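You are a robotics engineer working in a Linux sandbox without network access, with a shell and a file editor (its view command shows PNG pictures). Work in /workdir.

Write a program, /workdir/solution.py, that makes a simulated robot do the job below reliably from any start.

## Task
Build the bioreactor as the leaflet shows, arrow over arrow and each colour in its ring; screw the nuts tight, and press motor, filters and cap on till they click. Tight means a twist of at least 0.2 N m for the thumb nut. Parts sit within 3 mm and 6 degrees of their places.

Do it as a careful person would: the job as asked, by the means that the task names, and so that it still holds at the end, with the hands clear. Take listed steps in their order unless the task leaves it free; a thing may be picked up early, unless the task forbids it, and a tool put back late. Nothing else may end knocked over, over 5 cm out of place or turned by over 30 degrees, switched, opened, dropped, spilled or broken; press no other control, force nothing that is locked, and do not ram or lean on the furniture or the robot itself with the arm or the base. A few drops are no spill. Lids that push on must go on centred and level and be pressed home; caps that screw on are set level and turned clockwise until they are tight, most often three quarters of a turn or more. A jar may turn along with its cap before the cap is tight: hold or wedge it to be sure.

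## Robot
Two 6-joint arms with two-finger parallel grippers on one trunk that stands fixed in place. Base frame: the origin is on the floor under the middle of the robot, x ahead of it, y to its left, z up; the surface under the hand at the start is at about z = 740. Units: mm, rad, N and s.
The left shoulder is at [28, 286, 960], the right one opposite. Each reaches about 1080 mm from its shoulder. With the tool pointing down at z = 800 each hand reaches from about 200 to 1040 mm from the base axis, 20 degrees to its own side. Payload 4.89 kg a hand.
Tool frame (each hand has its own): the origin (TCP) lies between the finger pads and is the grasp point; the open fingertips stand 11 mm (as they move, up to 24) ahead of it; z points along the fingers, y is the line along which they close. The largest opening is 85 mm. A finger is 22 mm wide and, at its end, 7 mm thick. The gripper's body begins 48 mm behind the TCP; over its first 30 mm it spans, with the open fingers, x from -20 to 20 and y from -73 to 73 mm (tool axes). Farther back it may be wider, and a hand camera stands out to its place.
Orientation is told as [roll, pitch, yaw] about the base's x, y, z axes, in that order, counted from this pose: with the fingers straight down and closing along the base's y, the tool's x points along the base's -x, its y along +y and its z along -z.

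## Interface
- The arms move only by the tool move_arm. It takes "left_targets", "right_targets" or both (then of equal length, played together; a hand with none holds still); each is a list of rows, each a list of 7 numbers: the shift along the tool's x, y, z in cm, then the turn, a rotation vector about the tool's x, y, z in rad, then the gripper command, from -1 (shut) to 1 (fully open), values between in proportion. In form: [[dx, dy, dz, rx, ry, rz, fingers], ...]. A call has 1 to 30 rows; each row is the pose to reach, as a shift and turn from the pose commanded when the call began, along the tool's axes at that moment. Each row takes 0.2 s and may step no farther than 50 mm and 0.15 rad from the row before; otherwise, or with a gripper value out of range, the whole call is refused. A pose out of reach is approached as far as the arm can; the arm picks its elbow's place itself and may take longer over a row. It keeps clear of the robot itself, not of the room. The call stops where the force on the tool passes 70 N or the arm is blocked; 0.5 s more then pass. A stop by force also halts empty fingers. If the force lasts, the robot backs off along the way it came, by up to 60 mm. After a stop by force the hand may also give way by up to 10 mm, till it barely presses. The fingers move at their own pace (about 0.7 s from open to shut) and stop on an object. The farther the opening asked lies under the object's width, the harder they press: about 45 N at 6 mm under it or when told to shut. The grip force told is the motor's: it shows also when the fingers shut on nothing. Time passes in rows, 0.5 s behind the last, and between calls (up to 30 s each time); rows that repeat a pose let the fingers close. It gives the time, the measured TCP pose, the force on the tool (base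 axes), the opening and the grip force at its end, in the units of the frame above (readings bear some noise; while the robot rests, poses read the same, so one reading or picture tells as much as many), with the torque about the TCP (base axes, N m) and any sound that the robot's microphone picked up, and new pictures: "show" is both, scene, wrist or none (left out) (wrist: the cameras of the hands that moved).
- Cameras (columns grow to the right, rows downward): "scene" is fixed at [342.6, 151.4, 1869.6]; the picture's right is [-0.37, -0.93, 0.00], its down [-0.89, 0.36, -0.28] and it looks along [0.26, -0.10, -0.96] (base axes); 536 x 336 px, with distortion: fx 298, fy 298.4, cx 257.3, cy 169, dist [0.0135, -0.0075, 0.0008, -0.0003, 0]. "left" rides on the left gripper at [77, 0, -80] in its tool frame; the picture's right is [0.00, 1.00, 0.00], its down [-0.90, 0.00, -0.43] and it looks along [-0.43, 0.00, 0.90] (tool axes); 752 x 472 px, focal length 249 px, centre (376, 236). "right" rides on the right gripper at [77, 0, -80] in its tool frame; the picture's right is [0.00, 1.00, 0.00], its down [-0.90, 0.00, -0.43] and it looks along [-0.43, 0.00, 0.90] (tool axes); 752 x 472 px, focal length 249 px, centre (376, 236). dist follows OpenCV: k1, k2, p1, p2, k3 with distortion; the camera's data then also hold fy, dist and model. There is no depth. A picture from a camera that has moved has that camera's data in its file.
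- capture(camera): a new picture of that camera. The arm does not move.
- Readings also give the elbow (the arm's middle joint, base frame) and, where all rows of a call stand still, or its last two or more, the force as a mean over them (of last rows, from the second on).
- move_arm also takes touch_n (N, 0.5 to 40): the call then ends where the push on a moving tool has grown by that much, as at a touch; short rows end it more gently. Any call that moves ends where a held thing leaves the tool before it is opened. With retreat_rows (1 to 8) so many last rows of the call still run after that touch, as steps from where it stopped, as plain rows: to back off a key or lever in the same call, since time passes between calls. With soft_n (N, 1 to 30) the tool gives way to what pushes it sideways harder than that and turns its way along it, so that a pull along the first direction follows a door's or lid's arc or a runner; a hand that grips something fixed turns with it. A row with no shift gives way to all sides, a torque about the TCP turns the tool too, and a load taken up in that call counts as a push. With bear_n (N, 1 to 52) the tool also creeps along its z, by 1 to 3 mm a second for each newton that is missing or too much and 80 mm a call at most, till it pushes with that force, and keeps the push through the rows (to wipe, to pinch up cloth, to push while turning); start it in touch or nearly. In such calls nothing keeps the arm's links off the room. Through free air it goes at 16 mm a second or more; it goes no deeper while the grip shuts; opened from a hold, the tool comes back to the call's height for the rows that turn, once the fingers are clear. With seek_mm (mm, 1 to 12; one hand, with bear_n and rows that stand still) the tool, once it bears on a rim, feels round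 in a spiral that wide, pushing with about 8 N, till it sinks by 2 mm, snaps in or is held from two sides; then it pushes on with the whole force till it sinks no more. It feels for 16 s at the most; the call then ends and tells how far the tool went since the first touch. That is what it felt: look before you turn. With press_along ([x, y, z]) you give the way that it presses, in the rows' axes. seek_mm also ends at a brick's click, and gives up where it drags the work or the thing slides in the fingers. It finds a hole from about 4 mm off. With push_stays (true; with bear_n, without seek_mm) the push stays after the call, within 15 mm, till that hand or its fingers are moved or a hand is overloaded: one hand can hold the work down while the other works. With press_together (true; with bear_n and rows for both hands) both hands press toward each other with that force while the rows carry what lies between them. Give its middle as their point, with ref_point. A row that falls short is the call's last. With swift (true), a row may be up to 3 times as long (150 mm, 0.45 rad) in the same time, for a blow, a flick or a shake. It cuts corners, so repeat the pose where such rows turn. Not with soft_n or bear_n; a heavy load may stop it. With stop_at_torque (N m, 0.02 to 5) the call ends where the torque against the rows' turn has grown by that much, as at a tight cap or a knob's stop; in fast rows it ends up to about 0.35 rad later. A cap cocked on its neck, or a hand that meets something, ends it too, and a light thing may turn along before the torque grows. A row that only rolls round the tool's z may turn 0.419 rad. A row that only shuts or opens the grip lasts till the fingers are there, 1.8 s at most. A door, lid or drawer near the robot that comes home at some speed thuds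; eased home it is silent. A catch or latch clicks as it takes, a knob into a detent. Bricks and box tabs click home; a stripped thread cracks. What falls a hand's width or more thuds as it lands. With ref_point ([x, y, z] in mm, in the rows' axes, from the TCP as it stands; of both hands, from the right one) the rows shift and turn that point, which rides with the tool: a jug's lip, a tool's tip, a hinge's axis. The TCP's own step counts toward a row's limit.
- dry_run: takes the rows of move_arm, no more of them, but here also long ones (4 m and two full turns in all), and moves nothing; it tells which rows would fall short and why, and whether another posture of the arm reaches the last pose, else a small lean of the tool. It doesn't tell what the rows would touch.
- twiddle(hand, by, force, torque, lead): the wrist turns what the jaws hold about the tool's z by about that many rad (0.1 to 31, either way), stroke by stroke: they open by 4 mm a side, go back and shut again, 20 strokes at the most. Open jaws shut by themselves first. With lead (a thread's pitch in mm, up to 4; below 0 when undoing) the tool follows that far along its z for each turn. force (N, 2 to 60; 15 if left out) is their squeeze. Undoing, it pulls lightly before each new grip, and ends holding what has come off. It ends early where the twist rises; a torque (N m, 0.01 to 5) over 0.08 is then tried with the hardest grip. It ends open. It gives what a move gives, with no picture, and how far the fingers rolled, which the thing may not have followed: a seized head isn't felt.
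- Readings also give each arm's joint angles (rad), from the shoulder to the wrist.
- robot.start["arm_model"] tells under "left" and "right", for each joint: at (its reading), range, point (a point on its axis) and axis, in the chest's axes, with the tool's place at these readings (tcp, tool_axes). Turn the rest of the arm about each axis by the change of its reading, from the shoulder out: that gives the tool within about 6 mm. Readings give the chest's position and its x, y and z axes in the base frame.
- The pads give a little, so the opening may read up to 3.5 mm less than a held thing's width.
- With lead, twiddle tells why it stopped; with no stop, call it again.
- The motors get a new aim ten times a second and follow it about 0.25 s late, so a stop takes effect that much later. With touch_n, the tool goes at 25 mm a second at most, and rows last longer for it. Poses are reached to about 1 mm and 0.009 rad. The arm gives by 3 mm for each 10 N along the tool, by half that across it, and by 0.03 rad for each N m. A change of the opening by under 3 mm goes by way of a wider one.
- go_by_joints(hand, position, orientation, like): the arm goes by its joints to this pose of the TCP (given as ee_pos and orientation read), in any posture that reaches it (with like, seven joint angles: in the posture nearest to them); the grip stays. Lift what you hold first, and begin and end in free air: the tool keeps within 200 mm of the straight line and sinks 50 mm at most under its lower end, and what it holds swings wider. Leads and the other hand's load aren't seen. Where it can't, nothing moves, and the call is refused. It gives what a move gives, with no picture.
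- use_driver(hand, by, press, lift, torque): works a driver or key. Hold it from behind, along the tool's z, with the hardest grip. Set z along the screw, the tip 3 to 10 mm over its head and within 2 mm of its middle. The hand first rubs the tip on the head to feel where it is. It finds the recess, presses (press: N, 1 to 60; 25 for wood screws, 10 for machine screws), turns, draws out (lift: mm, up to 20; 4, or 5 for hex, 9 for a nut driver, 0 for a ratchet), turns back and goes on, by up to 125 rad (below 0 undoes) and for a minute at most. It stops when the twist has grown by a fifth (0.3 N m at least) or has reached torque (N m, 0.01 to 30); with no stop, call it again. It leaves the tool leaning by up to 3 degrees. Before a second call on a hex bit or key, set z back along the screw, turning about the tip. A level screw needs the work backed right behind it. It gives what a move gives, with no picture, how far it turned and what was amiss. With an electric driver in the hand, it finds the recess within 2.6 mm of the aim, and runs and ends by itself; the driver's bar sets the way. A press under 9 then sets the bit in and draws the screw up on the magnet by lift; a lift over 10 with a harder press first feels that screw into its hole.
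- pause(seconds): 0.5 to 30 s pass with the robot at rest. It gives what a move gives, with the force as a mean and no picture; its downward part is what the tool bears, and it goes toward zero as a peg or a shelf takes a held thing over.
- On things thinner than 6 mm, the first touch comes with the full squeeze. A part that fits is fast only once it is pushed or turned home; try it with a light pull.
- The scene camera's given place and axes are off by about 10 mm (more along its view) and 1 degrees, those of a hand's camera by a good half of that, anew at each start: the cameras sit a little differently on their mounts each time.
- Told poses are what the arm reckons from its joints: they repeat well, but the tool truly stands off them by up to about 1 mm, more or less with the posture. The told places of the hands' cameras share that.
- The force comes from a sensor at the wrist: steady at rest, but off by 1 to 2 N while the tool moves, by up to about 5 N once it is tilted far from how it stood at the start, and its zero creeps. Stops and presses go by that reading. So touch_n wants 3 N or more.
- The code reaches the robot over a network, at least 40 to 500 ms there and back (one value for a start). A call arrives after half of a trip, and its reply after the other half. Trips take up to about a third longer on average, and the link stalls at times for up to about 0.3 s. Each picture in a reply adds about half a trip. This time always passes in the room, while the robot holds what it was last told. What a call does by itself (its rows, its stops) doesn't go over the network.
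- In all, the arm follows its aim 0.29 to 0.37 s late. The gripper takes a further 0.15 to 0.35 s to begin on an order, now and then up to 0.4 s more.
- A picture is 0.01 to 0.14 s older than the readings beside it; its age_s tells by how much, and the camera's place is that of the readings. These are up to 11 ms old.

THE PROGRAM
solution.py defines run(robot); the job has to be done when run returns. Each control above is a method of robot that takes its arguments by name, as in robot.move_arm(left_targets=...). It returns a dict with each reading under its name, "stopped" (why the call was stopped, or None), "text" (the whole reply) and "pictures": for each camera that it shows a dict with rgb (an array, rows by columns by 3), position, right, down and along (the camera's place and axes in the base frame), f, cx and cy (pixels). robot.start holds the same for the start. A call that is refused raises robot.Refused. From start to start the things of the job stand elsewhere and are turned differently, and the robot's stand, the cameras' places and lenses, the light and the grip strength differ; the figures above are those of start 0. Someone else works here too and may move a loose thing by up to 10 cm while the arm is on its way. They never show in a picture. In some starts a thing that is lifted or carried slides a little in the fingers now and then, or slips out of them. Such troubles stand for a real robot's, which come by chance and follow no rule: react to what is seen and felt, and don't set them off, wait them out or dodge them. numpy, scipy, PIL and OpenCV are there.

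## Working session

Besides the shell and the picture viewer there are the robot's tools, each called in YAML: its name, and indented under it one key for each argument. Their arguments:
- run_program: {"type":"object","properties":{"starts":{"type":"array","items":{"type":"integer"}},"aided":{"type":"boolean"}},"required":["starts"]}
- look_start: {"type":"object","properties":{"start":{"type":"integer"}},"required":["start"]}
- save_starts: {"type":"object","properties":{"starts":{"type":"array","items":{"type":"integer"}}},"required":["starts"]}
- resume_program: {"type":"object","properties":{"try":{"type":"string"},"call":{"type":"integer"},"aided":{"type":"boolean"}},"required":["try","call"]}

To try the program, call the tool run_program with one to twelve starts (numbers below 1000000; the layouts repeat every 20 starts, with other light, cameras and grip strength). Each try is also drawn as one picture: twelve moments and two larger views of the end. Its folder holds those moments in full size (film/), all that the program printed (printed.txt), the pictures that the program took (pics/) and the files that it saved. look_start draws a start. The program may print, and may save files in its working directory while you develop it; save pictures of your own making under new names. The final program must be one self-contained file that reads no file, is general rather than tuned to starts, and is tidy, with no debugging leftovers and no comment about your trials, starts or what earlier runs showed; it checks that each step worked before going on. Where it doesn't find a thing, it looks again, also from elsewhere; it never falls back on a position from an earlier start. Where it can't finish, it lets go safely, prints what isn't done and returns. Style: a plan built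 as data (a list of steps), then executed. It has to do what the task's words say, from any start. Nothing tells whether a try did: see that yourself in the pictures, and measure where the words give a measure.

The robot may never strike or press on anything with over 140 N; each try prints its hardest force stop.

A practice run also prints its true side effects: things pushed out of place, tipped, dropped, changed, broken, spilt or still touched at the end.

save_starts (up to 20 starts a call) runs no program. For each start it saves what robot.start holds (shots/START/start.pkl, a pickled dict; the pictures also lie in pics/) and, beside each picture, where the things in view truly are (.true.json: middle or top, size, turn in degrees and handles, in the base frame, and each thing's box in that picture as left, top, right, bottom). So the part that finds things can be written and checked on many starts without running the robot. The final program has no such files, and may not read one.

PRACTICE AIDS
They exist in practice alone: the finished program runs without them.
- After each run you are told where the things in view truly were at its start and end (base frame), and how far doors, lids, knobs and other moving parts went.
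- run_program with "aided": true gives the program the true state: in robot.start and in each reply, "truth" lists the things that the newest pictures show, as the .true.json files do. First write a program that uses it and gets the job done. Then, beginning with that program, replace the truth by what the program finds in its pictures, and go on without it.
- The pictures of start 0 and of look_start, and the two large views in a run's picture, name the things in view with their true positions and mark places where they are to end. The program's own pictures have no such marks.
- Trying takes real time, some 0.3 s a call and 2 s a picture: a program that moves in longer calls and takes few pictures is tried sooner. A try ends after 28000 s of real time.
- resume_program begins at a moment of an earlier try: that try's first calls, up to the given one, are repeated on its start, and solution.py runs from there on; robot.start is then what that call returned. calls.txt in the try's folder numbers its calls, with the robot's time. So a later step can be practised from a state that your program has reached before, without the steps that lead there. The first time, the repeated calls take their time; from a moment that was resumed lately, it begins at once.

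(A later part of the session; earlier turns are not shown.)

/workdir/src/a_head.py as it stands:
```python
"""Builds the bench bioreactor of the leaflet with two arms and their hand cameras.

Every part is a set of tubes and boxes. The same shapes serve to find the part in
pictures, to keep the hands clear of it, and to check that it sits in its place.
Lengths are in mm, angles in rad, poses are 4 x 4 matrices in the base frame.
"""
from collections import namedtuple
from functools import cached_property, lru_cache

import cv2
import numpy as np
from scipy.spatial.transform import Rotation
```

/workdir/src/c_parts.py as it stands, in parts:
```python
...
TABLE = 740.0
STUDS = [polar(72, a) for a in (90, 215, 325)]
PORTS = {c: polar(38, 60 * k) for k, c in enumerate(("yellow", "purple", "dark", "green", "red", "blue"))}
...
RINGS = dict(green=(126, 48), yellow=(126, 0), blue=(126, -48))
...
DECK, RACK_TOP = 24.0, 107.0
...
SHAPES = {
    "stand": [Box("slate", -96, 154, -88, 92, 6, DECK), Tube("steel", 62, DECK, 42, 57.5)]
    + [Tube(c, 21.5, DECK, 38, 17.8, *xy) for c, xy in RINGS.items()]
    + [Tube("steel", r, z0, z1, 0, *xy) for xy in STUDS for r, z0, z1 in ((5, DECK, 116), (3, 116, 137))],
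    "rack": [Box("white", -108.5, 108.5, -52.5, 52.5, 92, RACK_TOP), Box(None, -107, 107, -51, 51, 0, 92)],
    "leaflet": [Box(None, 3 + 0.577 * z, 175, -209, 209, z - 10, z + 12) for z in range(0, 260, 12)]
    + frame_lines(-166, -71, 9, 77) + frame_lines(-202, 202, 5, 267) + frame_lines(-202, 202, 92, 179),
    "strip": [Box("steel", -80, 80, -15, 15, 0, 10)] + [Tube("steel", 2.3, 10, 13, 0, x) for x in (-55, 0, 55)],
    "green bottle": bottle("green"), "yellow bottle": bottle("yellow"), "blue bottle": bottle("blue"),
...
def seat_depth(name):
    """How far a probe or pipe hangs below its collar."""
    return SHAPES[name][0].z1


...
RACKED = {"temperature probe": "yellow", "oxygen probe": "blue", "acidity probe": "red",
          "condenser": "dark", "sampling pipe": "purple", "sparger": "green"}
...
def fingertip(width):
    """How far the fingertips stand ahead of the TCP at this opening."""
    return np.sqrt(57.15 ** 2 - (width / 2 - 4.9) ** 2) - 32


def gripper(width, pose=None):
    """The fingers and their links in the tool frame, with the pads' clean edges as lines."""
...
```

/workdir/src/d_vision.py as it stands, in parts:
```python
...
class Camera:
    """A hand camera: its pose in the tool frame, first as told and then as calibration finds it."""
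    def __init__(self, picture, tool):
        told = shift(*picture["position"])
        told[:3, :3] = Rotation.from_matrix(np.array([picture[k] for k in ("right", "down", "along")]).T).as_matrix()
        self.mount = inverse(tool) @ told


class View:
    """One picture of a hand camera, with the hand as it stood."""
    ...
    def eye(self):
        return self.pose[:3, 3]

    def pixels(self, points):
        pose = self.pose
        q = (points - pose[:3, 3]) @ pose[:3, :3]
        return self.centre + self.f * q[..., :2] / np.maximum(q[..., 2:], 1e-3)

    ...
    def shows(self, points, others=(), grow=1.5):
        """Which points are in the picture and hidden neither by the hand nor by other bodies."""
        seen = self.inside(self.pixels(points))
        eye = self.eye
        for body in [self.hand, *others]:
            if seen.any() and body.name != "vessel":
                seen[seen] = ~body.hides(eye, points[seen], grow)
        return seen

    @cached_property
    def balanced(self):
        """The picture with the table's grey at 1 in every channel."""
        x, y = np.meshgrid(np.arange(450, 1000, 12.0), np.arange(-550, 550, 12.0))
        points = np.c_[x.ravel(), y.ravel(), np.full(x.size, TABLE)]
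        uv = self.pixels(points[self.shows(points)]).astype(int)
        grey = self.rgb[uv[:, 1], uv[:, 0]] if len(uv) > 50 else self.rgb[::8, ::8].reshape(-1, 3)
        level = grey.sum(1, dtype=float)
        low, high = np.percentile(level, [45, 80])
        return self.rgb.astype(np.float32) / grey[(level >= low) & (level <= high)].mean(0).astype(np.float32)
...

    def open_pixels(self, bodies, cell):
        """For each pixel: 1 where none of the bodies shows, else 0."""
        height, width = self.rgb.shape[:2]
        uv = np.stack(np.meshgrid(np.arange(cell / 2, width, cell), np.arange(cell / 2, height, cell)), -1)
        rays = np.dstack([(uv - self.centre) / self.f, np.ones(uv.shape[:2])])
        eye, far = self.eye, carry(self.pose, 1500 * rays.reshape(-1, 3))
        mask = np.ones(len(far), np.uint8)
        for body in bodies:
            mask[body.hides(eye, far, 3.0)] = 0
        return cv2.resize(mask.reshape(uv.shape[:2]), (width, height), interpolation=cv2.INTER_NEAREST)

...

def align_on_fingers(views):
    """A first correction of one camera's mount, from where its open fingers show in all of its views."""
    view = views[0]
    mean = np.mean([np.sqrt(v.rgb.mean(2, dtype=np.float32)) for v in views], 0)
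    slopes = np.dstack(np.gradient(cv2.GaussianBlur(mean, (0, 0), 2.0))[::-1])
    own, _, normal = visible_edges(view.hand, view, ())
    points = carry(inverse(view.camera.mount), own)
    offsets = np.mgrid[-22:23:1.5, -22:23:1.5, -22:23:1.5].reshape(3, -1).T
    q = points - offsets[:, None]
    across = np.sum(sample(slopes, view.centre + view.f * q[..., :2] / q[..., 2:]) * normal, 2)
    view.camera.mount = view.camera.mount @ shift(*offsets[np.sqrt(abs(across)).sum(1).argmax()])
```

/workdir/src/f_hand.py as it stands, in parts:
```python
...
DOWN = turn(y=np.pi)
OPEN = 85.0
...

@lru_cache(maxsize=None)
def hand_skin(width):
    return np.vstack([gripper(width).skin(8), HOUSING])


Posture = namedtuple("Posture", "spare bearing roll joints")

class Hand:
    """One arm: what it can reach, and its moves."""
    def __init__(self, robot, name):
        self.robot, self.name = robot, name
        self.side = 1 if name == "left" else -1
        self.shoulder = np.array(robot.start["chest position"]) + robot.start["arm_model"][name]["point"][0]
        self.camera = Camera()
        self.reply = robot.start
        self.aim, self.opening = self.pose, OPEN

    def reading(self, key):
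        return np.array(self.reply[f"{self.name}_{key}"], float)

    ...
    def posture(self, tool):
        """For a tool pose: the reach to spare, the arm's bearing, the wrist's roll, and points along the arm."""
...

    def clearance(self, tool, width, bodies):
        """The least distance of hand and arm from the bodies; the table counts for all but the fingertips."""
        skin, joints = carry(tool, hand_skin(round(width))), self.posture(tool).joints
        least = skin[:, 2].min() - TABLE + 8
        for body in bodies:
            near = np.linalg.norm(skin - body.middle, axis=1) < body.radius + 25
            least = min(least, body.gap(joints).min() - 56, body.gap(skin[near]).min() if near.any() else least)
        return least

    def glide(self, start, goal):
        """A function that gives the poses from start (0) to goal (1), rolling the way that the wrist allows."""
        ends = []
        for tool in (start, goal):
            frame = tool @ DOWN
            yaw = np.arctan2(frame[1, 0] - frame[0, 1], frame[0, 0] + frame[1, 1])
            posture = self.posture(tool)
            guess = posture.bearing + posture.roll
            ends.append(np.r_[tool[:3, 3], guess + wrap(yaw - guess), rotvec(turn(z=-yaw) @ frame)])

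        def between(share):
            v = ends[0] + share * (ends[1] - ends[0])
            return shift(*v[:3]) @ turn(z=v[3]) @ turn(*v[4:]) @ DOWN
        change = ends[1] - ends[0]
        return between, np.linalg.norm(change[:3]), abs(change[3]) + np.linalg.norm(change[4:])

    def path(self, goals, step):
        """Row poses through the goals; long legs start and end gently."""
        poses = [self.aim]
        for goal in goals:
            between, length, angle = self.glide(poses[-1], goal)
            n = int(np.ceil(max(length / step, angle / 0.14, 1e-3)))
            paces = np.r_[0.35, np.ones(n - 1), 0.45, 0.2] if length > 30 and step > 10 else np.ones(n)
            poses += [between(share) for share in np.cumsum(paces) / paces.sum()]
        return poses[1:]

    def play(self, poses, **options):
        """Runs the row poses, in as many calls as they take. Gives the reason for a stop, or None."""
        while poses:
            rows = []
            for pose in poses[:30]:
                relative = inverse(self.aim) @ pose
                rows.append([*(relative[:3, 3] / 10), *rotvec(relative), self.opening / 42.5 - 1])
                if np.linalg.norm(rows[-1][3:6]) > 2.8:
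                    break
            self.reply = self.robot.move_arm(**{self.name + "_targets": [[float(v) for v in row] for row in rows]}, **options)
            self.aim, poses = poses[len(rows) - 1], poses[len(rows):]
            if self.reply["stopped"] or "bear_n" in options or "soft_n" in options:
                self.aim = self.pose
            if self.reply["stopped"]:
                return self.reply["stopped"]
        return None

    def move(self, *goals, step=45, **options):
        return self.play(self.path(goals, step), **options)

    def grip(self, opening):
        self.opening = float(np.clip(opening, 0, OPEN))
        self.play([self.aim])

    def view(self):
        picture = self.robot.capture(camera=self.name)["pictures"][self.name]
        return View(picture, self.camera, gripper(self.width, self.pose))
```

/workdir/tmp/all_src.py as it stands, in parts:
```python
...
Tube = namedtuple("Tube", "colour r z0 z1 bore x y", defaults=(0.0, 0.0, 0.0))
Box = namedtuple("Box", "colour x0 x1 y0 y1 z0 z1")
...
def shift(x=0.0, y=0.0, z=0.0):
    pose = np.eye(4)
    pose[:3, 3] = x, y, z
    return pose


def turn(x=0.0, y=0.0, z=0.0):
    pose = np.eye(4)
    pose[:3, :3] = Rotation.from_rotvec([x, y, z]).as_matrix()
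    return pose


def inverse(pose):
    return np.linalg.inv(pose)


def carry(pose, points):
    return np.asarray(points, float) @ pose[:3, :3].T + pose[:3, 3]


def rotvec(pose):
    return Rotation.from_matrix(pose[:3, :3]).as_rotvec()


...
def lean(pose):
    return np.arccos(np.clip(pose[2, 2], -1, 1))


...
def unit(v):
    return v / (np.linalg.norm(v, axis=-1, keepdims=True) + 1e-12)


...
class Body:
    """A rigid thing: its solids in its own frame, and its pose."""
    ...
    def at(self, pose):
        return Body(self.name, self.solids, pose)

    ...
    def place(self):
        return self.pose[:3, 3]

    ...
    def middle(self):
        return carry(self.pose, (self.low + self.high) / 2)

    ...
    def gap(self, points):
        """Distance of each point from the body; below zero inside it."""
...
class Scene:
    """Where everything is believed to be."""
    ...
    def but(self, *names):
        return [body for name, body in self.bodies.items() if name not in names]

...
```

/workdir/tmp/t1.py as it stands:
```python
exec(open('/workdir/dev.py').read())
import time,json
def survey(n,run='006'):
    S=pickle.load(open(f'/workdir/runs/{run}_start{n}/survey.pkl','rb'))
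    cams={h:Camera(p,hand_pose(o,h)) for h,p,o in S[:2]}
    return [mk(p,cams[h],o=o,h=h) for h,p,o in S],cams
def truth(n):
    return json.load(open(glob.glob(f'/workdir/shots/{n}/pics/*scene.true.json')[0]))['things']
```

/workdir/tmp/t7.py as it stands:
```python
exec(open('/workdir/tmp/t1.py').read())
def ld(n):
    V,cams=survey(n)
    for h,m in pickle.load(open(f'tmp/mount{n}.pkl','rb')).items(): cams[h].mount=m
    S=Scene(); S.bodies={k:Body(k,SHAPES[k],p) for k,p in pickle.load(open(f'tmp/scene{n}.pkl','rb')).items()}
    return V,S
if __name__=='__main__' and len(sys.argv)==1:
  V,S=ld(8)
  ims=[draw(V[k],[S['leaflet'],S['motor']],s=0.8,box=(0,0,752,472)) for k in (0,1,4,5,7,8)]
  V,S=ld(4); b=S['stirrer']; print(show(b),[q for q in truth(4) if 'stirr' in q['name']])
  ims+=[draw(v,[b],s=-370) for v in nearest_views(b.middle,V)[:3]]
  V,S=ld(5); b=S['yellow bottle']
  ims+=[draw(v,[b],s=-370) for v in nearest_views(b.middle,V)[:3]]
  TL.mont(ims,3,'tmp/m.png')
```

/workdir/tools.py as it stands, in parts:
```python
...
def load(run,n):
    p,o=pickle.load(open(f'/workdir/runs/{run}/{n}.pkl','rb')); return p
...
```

```bash
cd /workdir; df -h . | tail -1; cat > tmp/t9.py <<'EOF'
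import sys; sys.argv.append('x')
exec(open('/workdir/tmp/t7.py').read())
for n in (0,5,8):
    V,S=ld(n)
    for c in (V[0].camera,V[1].camera):
        print(n,[(int(v.rgb[100,100,1]/v.balanced[100,100,1]),int(v.rgb[440:465,350:400].mean()), int(v.rgb[400:430,100:140].mean())) for v in V if v.camera is c])
s=pickle.load(open('shots/0/start.pkl','rb')); print(s['arm_model']['left']['range'], s['arm_model']['left']['at']); print(s['text'][-900:])
EOF
python3 tmp/t9.py; grep -o "joints allow[^']*" runs/008_start0/calls.log | head -3
```

```text
/dev/vda        252G  1.9G   80G   3% /
0 [(149, 164, 16), (152, 98, 15), (153, 168, 20), (141, 139, 14), (155, 166, 16), (151, 112, 24)]
0 [(134, 17, 18), (147, 18, 20), (135, 31, 30), (145, 34, 32), (155, 24, 20), (142, 22, 19), (138, 26, 24)]
5 [(186, 20, 18), (192, 19, 20), (165, 23, 20), (170, 28, 34), (174, 18, 17), (180, 34, 37)]
5 [(180, 84, 18), (184, 122, 23), (174, 75, 32), (181, 61, 38), (180, 84, 20), (168, 99, 20), (189, 77, 32)]
8 [(129, 11, 23), (120, 10, 17), (119, 15, 27), (113, 18, 18), (130, 11, 24), (125, 23, 27)]
8 [(135, 12, 21), (130, 12, 21), (132, 28, 22), (134, 31, 22), (151, 17, 23), (134, 16, 20), (152, 31, 22)]
[[-2.96706, 2.96706], [-1.65806, 1.95477], [0.0, 0.0], [0.03491, 2.86234], [-1.15192, 4.76475], [-2.96706, 2.96706], [-3.05433, 3.05433]] [0.23318, 0.0918, 0.0, 1.71915, 1.81183, 1.57027, 0.23283]
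time: 0.0
left_ee_pos: [534.7, 169.4, 1048.1]
left_orientation: [0.0, 0.0, 0.0]
left_force: [0.0, 0.0, 0.0]
left_torque: [0.0, 0.0, 0.0]
left_gripper_width: 85.3
left_grip_force: 0.0
left_joint angles: [0.234, 0.093, 0.0, 1.719, 1.812, 1.571, 0.232]
left_elbow: [96.0, 404.0, 1383.1]
right_ee_pos: [616.0, -280.8, 1060.9]
right_orientation: [0.0, 0.0, 0.0]
right_force: [0.0, 0.0, 0.0]
right_torque: [0.0, 0.0, 0.0]
right_gripper_width: 85.3
right_grip_force: 0.1
right_joint angles: [0.009, 0.171, 0.0, 1.593, 1.765, 1.571, 0.009]
right_elbow: [133.0, -412.2, 1379.0]
chest position: [0.1, 0.1, 960.1]
chest axes: [[1.0, 0.0, 0.0], [0.0, 1.0, 0.0], [0.0, 0.0, 1.0]]
```

```bash
cd /workdir; python3 - <<'EOF'
p='src/c_parts.py'; s=open(p).read()
s=s.replace('Box("steel", -80, 80, -15, 15, 0, 10)] + [Tube("steel", 2.3, 10, 13, 0, x)','Box("steel", -80, 80, -15, 15, 0, 9)] + [Tube("steel", 2.3, 9, 12, 0, x)')
open(p,'w').write(s)
p='src/d_vision.py'; s=open(p).read()
a=s.index("    @cached_property\n    def balanced"); b=s.index("    def open_pixels")
s=s[:a]+'''    def table_pixels(self):
        x, y = np.meshgrid(np.arange(450, 1000, 12.0), np.arange(-550, 550, 12.0))
        points = np.c_[x.ravel(), y.ravel(), np.full(x.size, TABLE)]
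        uv = self.pixels(points[self.shows(points)]).astype(int)
        return self.rgb[uv[:, 1], uv[:, 0]]

    @cached_property
    def smooth(self):
        """The picture, slightly blurred, with the table's grey at 1 in every channel."""
        return cv2.GaussianBlur(self.rgb.astype(np.float32) / self.camera.grey, (0, 0), 0.7)

'''+s[b:]
s=s.replace("        self.mount = inverse(tool) @ told\n","        self.mount = inverse(tool) @ told\n        self.grey = None\n")
s=s.replace('''def align_on_fingers(views):
    """A first correction of one camera's mount, from where its open fingers show in all of its views."""
    view = views[0]
''','''def prepare_camera(views):
    """From one camera's views of the table: its grey, and a first correction of its mount by the open fingers."""
    view = views[0]
    colours = np.vstack([v.table_pixels() for v in views]).astype(np.float32)
    low, high = np.percentile(colours.sum(1), [45, 80])
    view.camera.grey = colours[(colours.sum(1) >= low) & (colours.sum(1) <= high)].mean(0)
''')
open(p,'w').write(s)

p='src/f_hand.py'; s=open(p).read()
s=s.replace('''        self.camera = Camera()
        self.reply = robot.start
        self.aim, self.opening = self.pose, OPEN
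''','''        self.reply = robot.start
        self.camera = Camera(robot.start["pictures"][name], self.pose)
        self.opening = OPEN
        self.load = None
''')
a=s.index("    def clearance"); b=s.index("    def glide")
s=s[:a]+'''    def gaps(self, tool, width, bodies, load=None):
        """How far the hand, its arm and its load stay from each of the bodies, and last from the table."""
        skin = carry(tool, hand_skin(round(width)))
        above_table = skin[:, 2].min() - TABLE
        if load:
            skin = np.vstack([skin, carry(tool @ load.pose, part_skin(load.name))])
        joints, gaps = self.posture(tool).joints, []
        for body in bodies:
            own = carry(inverse(body.pose), skin)
            near = np.all((own > body.low - 30) & (own < body.high + 30), 1)
            by_arm = body.gap(joints).min() - 56 if joints[:, 2].min() < body.middle[2] + body.radius + 86 else 30
            gaps.append(min(30, by_arm, body.gap(skin[near]).min() if near.any() else 30))
        return np.array(gaps + [above_table + 4])

'''+s[b:]
s=s.replace('''Posture = namedtuple''','''@lru_cache(maxsize=None)
def part_skin(name):
    return Body(name, SHAPES[name]).skin(12)


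Posture = namedtuple''')
a=s.index("    def path(")
s=s[:a]+'''    def path(self, goals, step):
        """Row poses through the goals; long legs start and end gently."""
        poses = [self.pose]
        for goal in goals:
            between, length, angle = self.glide(poses[-1], goal)
            n = int(np.ceil(max(length / step, angle / 0.14, 1e-3)))
            if length > 0.5 or angle > 0.02 or goal is goals[-1]:
                paces = np.r_[0.35, np.ones(n - 1), 0.45, 0.2] if length > 30 and step > 10 else np.ones(n)
                poses += [between(share) for share in np.cumsum(paces) / paces.sum()]
        return poses[1:]

    def play(self, poses, show="none", **options):
        """Runs the row poses, in as many calls as they take. Gives the reason for a stop, or None."""
        origin = self.pose
        while poses:
            rows = []
            for pose in poses[:30]:
                relative = inverse(origin) @ pose
                rows.append([*(relative[:3, 3] / 10), *rotvec(relative), self.opening / 42.5 - 1])
                if np.linalg.norm(rows[-1][3:6]) > 2.7:
                    break
            origin, poses = poses[len(rows) - 1], poses[len(rows):]
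            self.reply = self.robot.move_arm(**{self.name + "_targets": np.array(rows).tolist()},
                                             show="none" if poses else show, **options)
            if self.reply["stopped"]:
                return self.reply["stopped"]
        return None

    def move(self, *goals, step=45, **options):
        return self.play(self.path(goals, step), **options)

    def grip(self, opening, **options):
        self.opening = float(np.clip(opening, 0, OPEN))
        return self.play([self.pose], **options)

    def view(self):
        """The picture that came with the last move, or else a new one."""
        if self.name not in (self.reply.get("pictures") or {}):
            self.play([self.pose], show="wrist")
        return View(self.reply["pictures"][self.name], self.camera, gripper(self.width, self.pose))


'''
open(p,'w').write(s)
EOF
cat > src/g_plan.py <<'EOF'
# ----------------------------------------------------------------------------- the plan

Grip = namedtuple("Grip", "z width depth side", defaults=(0.0,))
Step = namedtuple("Step", "part base seat entry grip finish", defaults=("rest",))


def port_step(part, grip):
    depth = seat_depth(part)
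    return Step(part, "head plate", (*PORTS[RACKED[part]], 12 - depth), depth, grip)


# A step: the part; what it sits on, and where in that thing's frame; how far above its seat it begins
# to engage; where it is gripped (height, width, fingertips' depth below that, offset); how it is made fast.
PLAN = [
    *[Step(f"{c} bottle", "stand", (*RINGS[c], DECK), 14, Grip(66, 24, 5.5)) for c in ("yellow", "green", "blue")],
    Step("vessel", "stand", (0, 0, DECK), 18, Grip(88, 10, 14, 57)),
    Step("gasket", "vessel", (0, 0, 81), 9, Grip(10.5, 15, 4, 54.5)),
    Step("head plate", "stand", (0, 0, 117), 20, Grip(19, 44, 5.5)),
    *[Step(f"nut {k + 1}", "head plate", (*xy, 14), 6, Grip(10.5, 27, 5), "screw") for k, xy in enumerate(STUDS)],
    Step("stirrer", "head plate", (0, 0, -72), 97, Grip(110, 29, 7.5)),
    port_step("temperature probe", Grip(101, 16, 8)),
    port_step("oxygen probe", Grip(101, 16, 8)),
    port_step("acidity probe", Grip(101, 16, 8)),
    port_step("sampling pipe", Grip(84, 16, 7)),
    port_step("sparger", Grip(96, 16, 7)),
    port_step("condenser", Grip(55, 20, 8)),
    Step("motor", "stirrer", (0, 0, 118), 10, Grip(37, 31, 9), "click"),
    Step("cap", "sampling pipe", (0, 0, 91), 10, Grip(13, 13, 6), "click"),
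    Step("air filter", "sparger", (0, 0, 103), 10, Grip(16, 28, 5), "click"),
    Step("exhaust filter", "condenser", (0, 0, 64), 10, Grip(16, 28, 5), "click"),
]

# Tool poses (x, y, z, yaw in degrees) from which the whole table is seen, and where an idle hand waits.
SURVEY = dict(left=[(760, 420, 1060, -20), (770, 170, 1060, -90), (520, 150, 1040, 0), (600, 300, 1040, 90), (520, 480, 1040, 10)],
              right=[(520, -170, 1040, 0), (780, -190, 1060, 80), (850, -380, 1030, 150), (790, -430, 1040, 0),
                     (620, -280, 1040, -90), (520, -480, 1040, -15)])
PARKING = dict(left=(440, 560, 1060, 10), right=(440, -560, 1060, -10))


# ----------------------------------------------------------------------------- choosing grasps and ways

PICK_MARGIN, RELEASE_MARGIN = 12.0, 6.0
FLIGHT = TABLE + 140
Transfer = namedtuple("Transfer", "cost hand grasp pick place")


class Trouble(Exception):
    """Something did not go as it should."""


def raised(pose, by):
    return shift(z=by) @ pose


def grasp_pose(grip, pitch, side=1):
    """The tool in the part's frame; a pitched finger's lowest corner stays where an upright one's tip would be."""
    rise = grip.depth * (np.cos(pitch) - 1) + 11 * abs(np.sin(pitch)) if grip.z < 25 and not grip.side else 0
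    return shift(y=side * grip.side, z=grip.z + min(rise, 4)) @ turn(y=-pitch) @ DOWN @ shift(z=grip.depth - fingertip(grip.width))


def levelled(pose):
    """The same pose of a round part, spun about its axis so that its y is level."""
    if lean(pose) < 0.05:
        return pose
    return pose @ turn(z=np.arctan2(pose[2, 1], pose[2, 0]))


def stance_cost(hand, tool, width, lift, bodies):
    """How awkward it is to come down to a tool pose, and to rise from it by lift; infinite where it can't be done."""
    if tool[2, 2] > -0.45:
        return np.inf
    postures = [hand.posture(raised(tool, z)) for z in (0, lift)]
    spare = min(p.spare for p in postures)
    if spare < 4:
        return np.inf
    gaps = hand.gaps(tool, width, bodies)
    for z in (15, 40) if gaps.min() > 0.5 else ():
        gaps = np.minimum(gaps, hand.gaps(raised(tool, z), width, bodies))
    if gaps.min() <= 0.5:
        return np.inf
    return 12 * np.exp(-gaps / 4).sum() + 4 * np.exp(-spare / 25) + 0.25 * abs(postures[0].roll) + 10 * (1 + tool[2, 2])


def plan_transfer(hands, body, goal, step, bodies):
    """The best way for one hand to take a part and bring it to a goal pose, or None."""
    grip, spins = step.grip, [turn(z=a) for a in np.radians(np.arange(0, 360, 10))]
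    keyed = body.name == "head plate"
    start = body.pose if keyed else levelled(body.pose)
    lift = 30 + (seat_depth(body.name) if body.name in RACKED else 0)
    ways = []
    for pitch in np.radians([0, 12, -12, 24, -24, 36, -36, 48, -48, 60, -60]):
        surcharge = 6 * abs(pitch) + 2 * (pitch < 0)
        if ways and min(w.cost for w in ways) < 2 * surcharge + 6:
            break
        for hand, side in product(hands, (1, -1) if grip.side else (1,)):
            grasp = grasp_pose(grip, pitch, side)
            if body.at(np.eye(4)).gap(carry(grasp, hand_skin(grip.width + 6))).min() < 0.5:
                continue
            picks = np.array([stance_cost(hand, start @ s @ grasp, grip.width + PICK_MARGIN, lift, bodies)
                              + 40 * abs((start @ s)[2, 1]) for s in spins])
            if not np.isfinite(picks).any():
                continue
            places = np.array([stance_cost(hand, goal @ s @ grasp, grip.width + RELEASE_MARGIN, step.entry + 25, bodies)
                               for s in spins])
            i = np.argmin(picks + places) if keyed else np.argmin(picks)
            k = i if keyed else np.argmin(places)
            ways.append(Transfer(picks[i] + places[k] + surcharge, hand, grasp, start @ spins[i] @ grasp, goal @ spins[k] @ grasp))
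    return min((w for w in ways if np.isfinite(w.cost)), key=lambda w: w.cost, default=None)


def within_reach(hand, tool):
    """The tool pose, drawn in toward the shoulder as far as it takes to reach it."""
    inward = unit((hand.shoulder - tool[:3, 3]) * [1, 1, 0])
    for _ in range(40):
        if hand.posture(tool).spare > 3:
            break
        tool = shift(*(5 * inward)) @ tool
    return tool


def plan_route(hand, goal, bodies):
    """Two poses by way of which the hand gets to the goal: up, across as low as is safe, and down."""
    start, width = hand.pose, max(hand.width, hand.opening)
    skin = hand_skin(round(width))
    if hand.load:
        skin = np.vstack([skin, carry(hand.load.pose, part_skin(hand.load.name))])
    low = max(start[2, 3], goal[2, 3])
    if np.linalg.norm((goal - start)[:2, 3]) > 60:
        low = max(low, *(FLIGHT - (skin @ tool[2, :3]).min() for tool in (start, goal)))
    routes = []
    for z in low + np.arange(0, 260, 20):
        corners = [start, *(within_reach(hand, raised(tool, z - tool[2, 3])) for tool in (start, goal)), goal]
        margin = np.inf
        for leg in (1, 0, 2):
            between, length, angle = hand.glide(*corners[leg:leg + 2])
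            for share in np.linspace(0, 1, int(length / 20 + angle / 0.15) + 2) if margin > -30 else ():
                tool = between(share)
                wanted = 20 if leg == 1 else min(3, np.linalg.norm((tool - corners[3 * (leg // 2)])[:2, 3]) - 3)
                margin = min(margin, hand.gaps(tool, width, bodies, hand.load).min() - wanted)
        routes.append((margin, corners[1:3]))
        if margin >= 0:
            break
    margin, corners = max(routes, key=lambda route: route[0])
    if margin < -16:
        raise Trouble("there is no clear way")
    return corners


EOF
sed -i 's/^from functools import cached_property, lru_cache/from functools import cached_property, lru_cache\nfrom itertools import product/' src/a_head.py
cat > tmp/p1.py <<'EOF'
import sys; sys.argv.append('x')
exec(open('/workdir/tmp/t7.py').read())
class R: pass
r=R(); r.start=pickle.load(open('shots/0/start.pkl','rb'))
H=[Hand(r,'left'),Hand(r,'right')]
for n in map(int,sys.argv[1:-1]):
    S=Scene(); S.bodies={k:Body(k,SHAPES[k],p) for k,p in pickle.load(open(f'tmp/scene{n}.pkl','rb')).items()}
    out=[]; t=time.time()
    for st in PLAN:
        goal=S[st.base].pose@shift(*st.seat)
        w=plan_transfer(H,S[st.part],goal,st,S.but(st.part))
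        if w is None: out.append(f'**{st.part}:NONE')
        else:
            p=np.degrees(np.arcsin(w.grasp[0,2]))
            out.append(f"{st.part[:6]}:{w.hand.name[0]}{w.cost:.0f}"+(f"p{p:.0f}" if abs(p)>1 else ''))
        S.bodies[st.part]=S[st.part].at(goal)
    print(n,round(time.time()-t),S['stand'].place[:2].round(),' '.join(out))
EOF
python3 tmp/p1.py 0 1 2 3 4 5 6 7 8 9
```

```text
0 15 [678. -50.] yellow:r1 green :r1 blue b:r1 vessel:l0 gasket:r7 head p:l1 nut 1:l2 nut 2:r2 nut 3:r2 stirre:r3 temper:r6 oxygen:r10 acidit:r9 sampli:r13 sparge:r13 conden:r2 motor:l1 cap:r12p12 air fi:r13p24 exhaus:r2
1 16 [777.  47.] yellow:r0 green :r1 blue b:r1 vessel:l0 gasket:l7 head p:l1 nut 1:l4 nut 2:l2 nut 3:r3 stirre:r6 temper:r8 oxygen:r10 acidit:r11 sampli:r25p12 sparge:r24p12 conden:r4p12 motor:r2 cap:l14 air fi:l13p24 exhaus:r11p12
2 16 [728. -10.] yellow:r0 green :r0 blue b:r1 vessel:l0 gasket:l7 head p:l1 nut 1:l3 nut 2:l6 nut 3:r2 stirre:r3 temper:r7 oxygen:r9 acidit:r9 sampli:r13 sparge:r13 conden:r2 motor:r1 cap:r11p12 air fi:l13p24 exhaus:r2
3 20 [828.  13.] yellow:r1 green :r2 blue b:r1 vessel:l1 gasket:l7 head p:l2 nut 1:r17p12 nut 2:l3 nut 3:r3 **stirrer:NONE temper:r11p12 oxygen:r11 acidit:r12 sampli:r26p12 sparge:r27p12 conden:r5p12 motor:l4 cap:r26p24 air fi:l13p24 exhaus:r5p12
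4 16 [757.   5.] yellow:r3p12 green :r5p12 blue b:r3 vessel:l1 gasket:l7 head p:l1 nut 1:l2 nut 2:r2 nut 3:r4 **stirrer:NONE temper:r8 oxygen:r10 acidit:r9 sampli:r15 sparge:r13 conden:r3 motor:l1 cap:r15 air fi:r13p24 exhaus:r3
5 16 [714. -30.] yellow:r0 green :r0 blue b:r1 vessel:l0 gasket:l7 head p:l1 nut 1:r2 nut 2:l2 nut 3:r4 stirre:r3 temper:r7 oxygen:r9 acidit:r9 sampli:r13 sparge:r13 conden:r2 motor:r2 cap:r11p12 air fi:l13p24 exhaus:r2
6 18 [646.  14.] yellow:l1 green :r0 blue b:r1 vessel:l0 gasket:r7 head p:l1 nut 1:l2 nut 2:l3 nut 3:r2 stirre:r3 temper:r7 oxygen:r9 acidit:r9 sampli:r13 sparge:r13 conden:r2 motor:r0 cap:r11p12 air fi:l13p24 exhaus:r2
7 16 [719.  49.] yellow:r0 green :r0 blue b:r1 vessel:l0 gasket:l7 head p:l1 nut 1:l2 nut 2:r2 nut 3:r2 stirre:r5 temper:r7 oxygen:r10 acidit:r10 sampli:r15 sparge:r14 conden:r4 motor:l1 cap:r12p12 air fi:l13p24 exhaus:l3
8 16 [760.  45.] yellow:r0 green :r1 blue b:r1 vessel:l0 gasket:l7 head p:l1 nut 1:l7 nut 2:r6p12 nut 3:r2 **stirrer:NONE temper:r7 oxygen:r10 acidit:r10 sampli:r15 sparge:r16 conden:r5 motor:l2 cap:r20p24 air fi:l16p24 exhaus:r4p12
9 16 [633.  60.] yellow:l0 green :r2 blue b:r1 vessel:l0 gasket:l7 head p:l1 nut 1:l2 nut 2:r10 nut 3:l2 stirre:r3 temper:r7 oxygen:r10 acidit:r9 sampli:r13 sparge:r13 conden:r2 motor:l0 cap:l11p12 air fi:r14p24 exhaus:l2
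```

```bash
cd /workdir; python3 - <<'EOF'
p='src/g_plan.py'; s=open(p).read()
s=s.replace('''    rise = grip.depth * (np.cos(pitch) - 1) + 11 * abs(np.sin(pitch)) if grip.z < 25 and not grip.side else 0
    return shift(y=side * grip.side, z=grip.z + min(rise, 4)) @''','''    rise = grip.depth * (np.cos(pitch) - 1) + 11 * abs(np.sin(pitch))
    return shift(y=side * grip.side, z=grip.z + rise) @''')
s=s.replace("Grip(16, 28, 5)","Grip(26, 6, 4.5)")
open(p,'w').write(s)
EOF
python3 tmp/p1.py 3 4 8
```

```text
3 18 [828.  13.] yellow:r1 green :r2 blue b:r1 vessel:l1 gasket:l7 head p:l2 nut 1:r17p12 nut 2:l3 nut 3:r3 stirre:r8p24 temper:r10p12 oxygen:r11 acidit:r11p12 sampli:r20p12 sparge:r22p12 conden:r5p12 motor:l4 cap:r26p36 air fi:l6 exhaus:r5p12
4 13 [757.   5.] yellow:r3p12 green :r5p12 blue b:r3 vessel:l1 gasket:l7 head p:l1 nut 1:l2 nut 2:r2 nut 3:r4 stirre:l14p36 temper:r8 oxygen:r10 acidit:r9 sampli:r15 sparge:r13 conden:r3 motor:l1 cap:r15 air fi:l5 exhaus:r3
8 13 [760.  45.] yellow:r0 green :r1 blue b:r1 vessel:l0 gasket:l7 head p:l1 nut 1:l7 nut 2:r6p12 nut 3:r2 stirre:r6p12 temper:r7 oxygen:r10 acidit:r10 sampli:r15 sparge:r16 conden:r5 motor:l2 cap:r20p24 air fi:l7 exhaus:r4p12
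```

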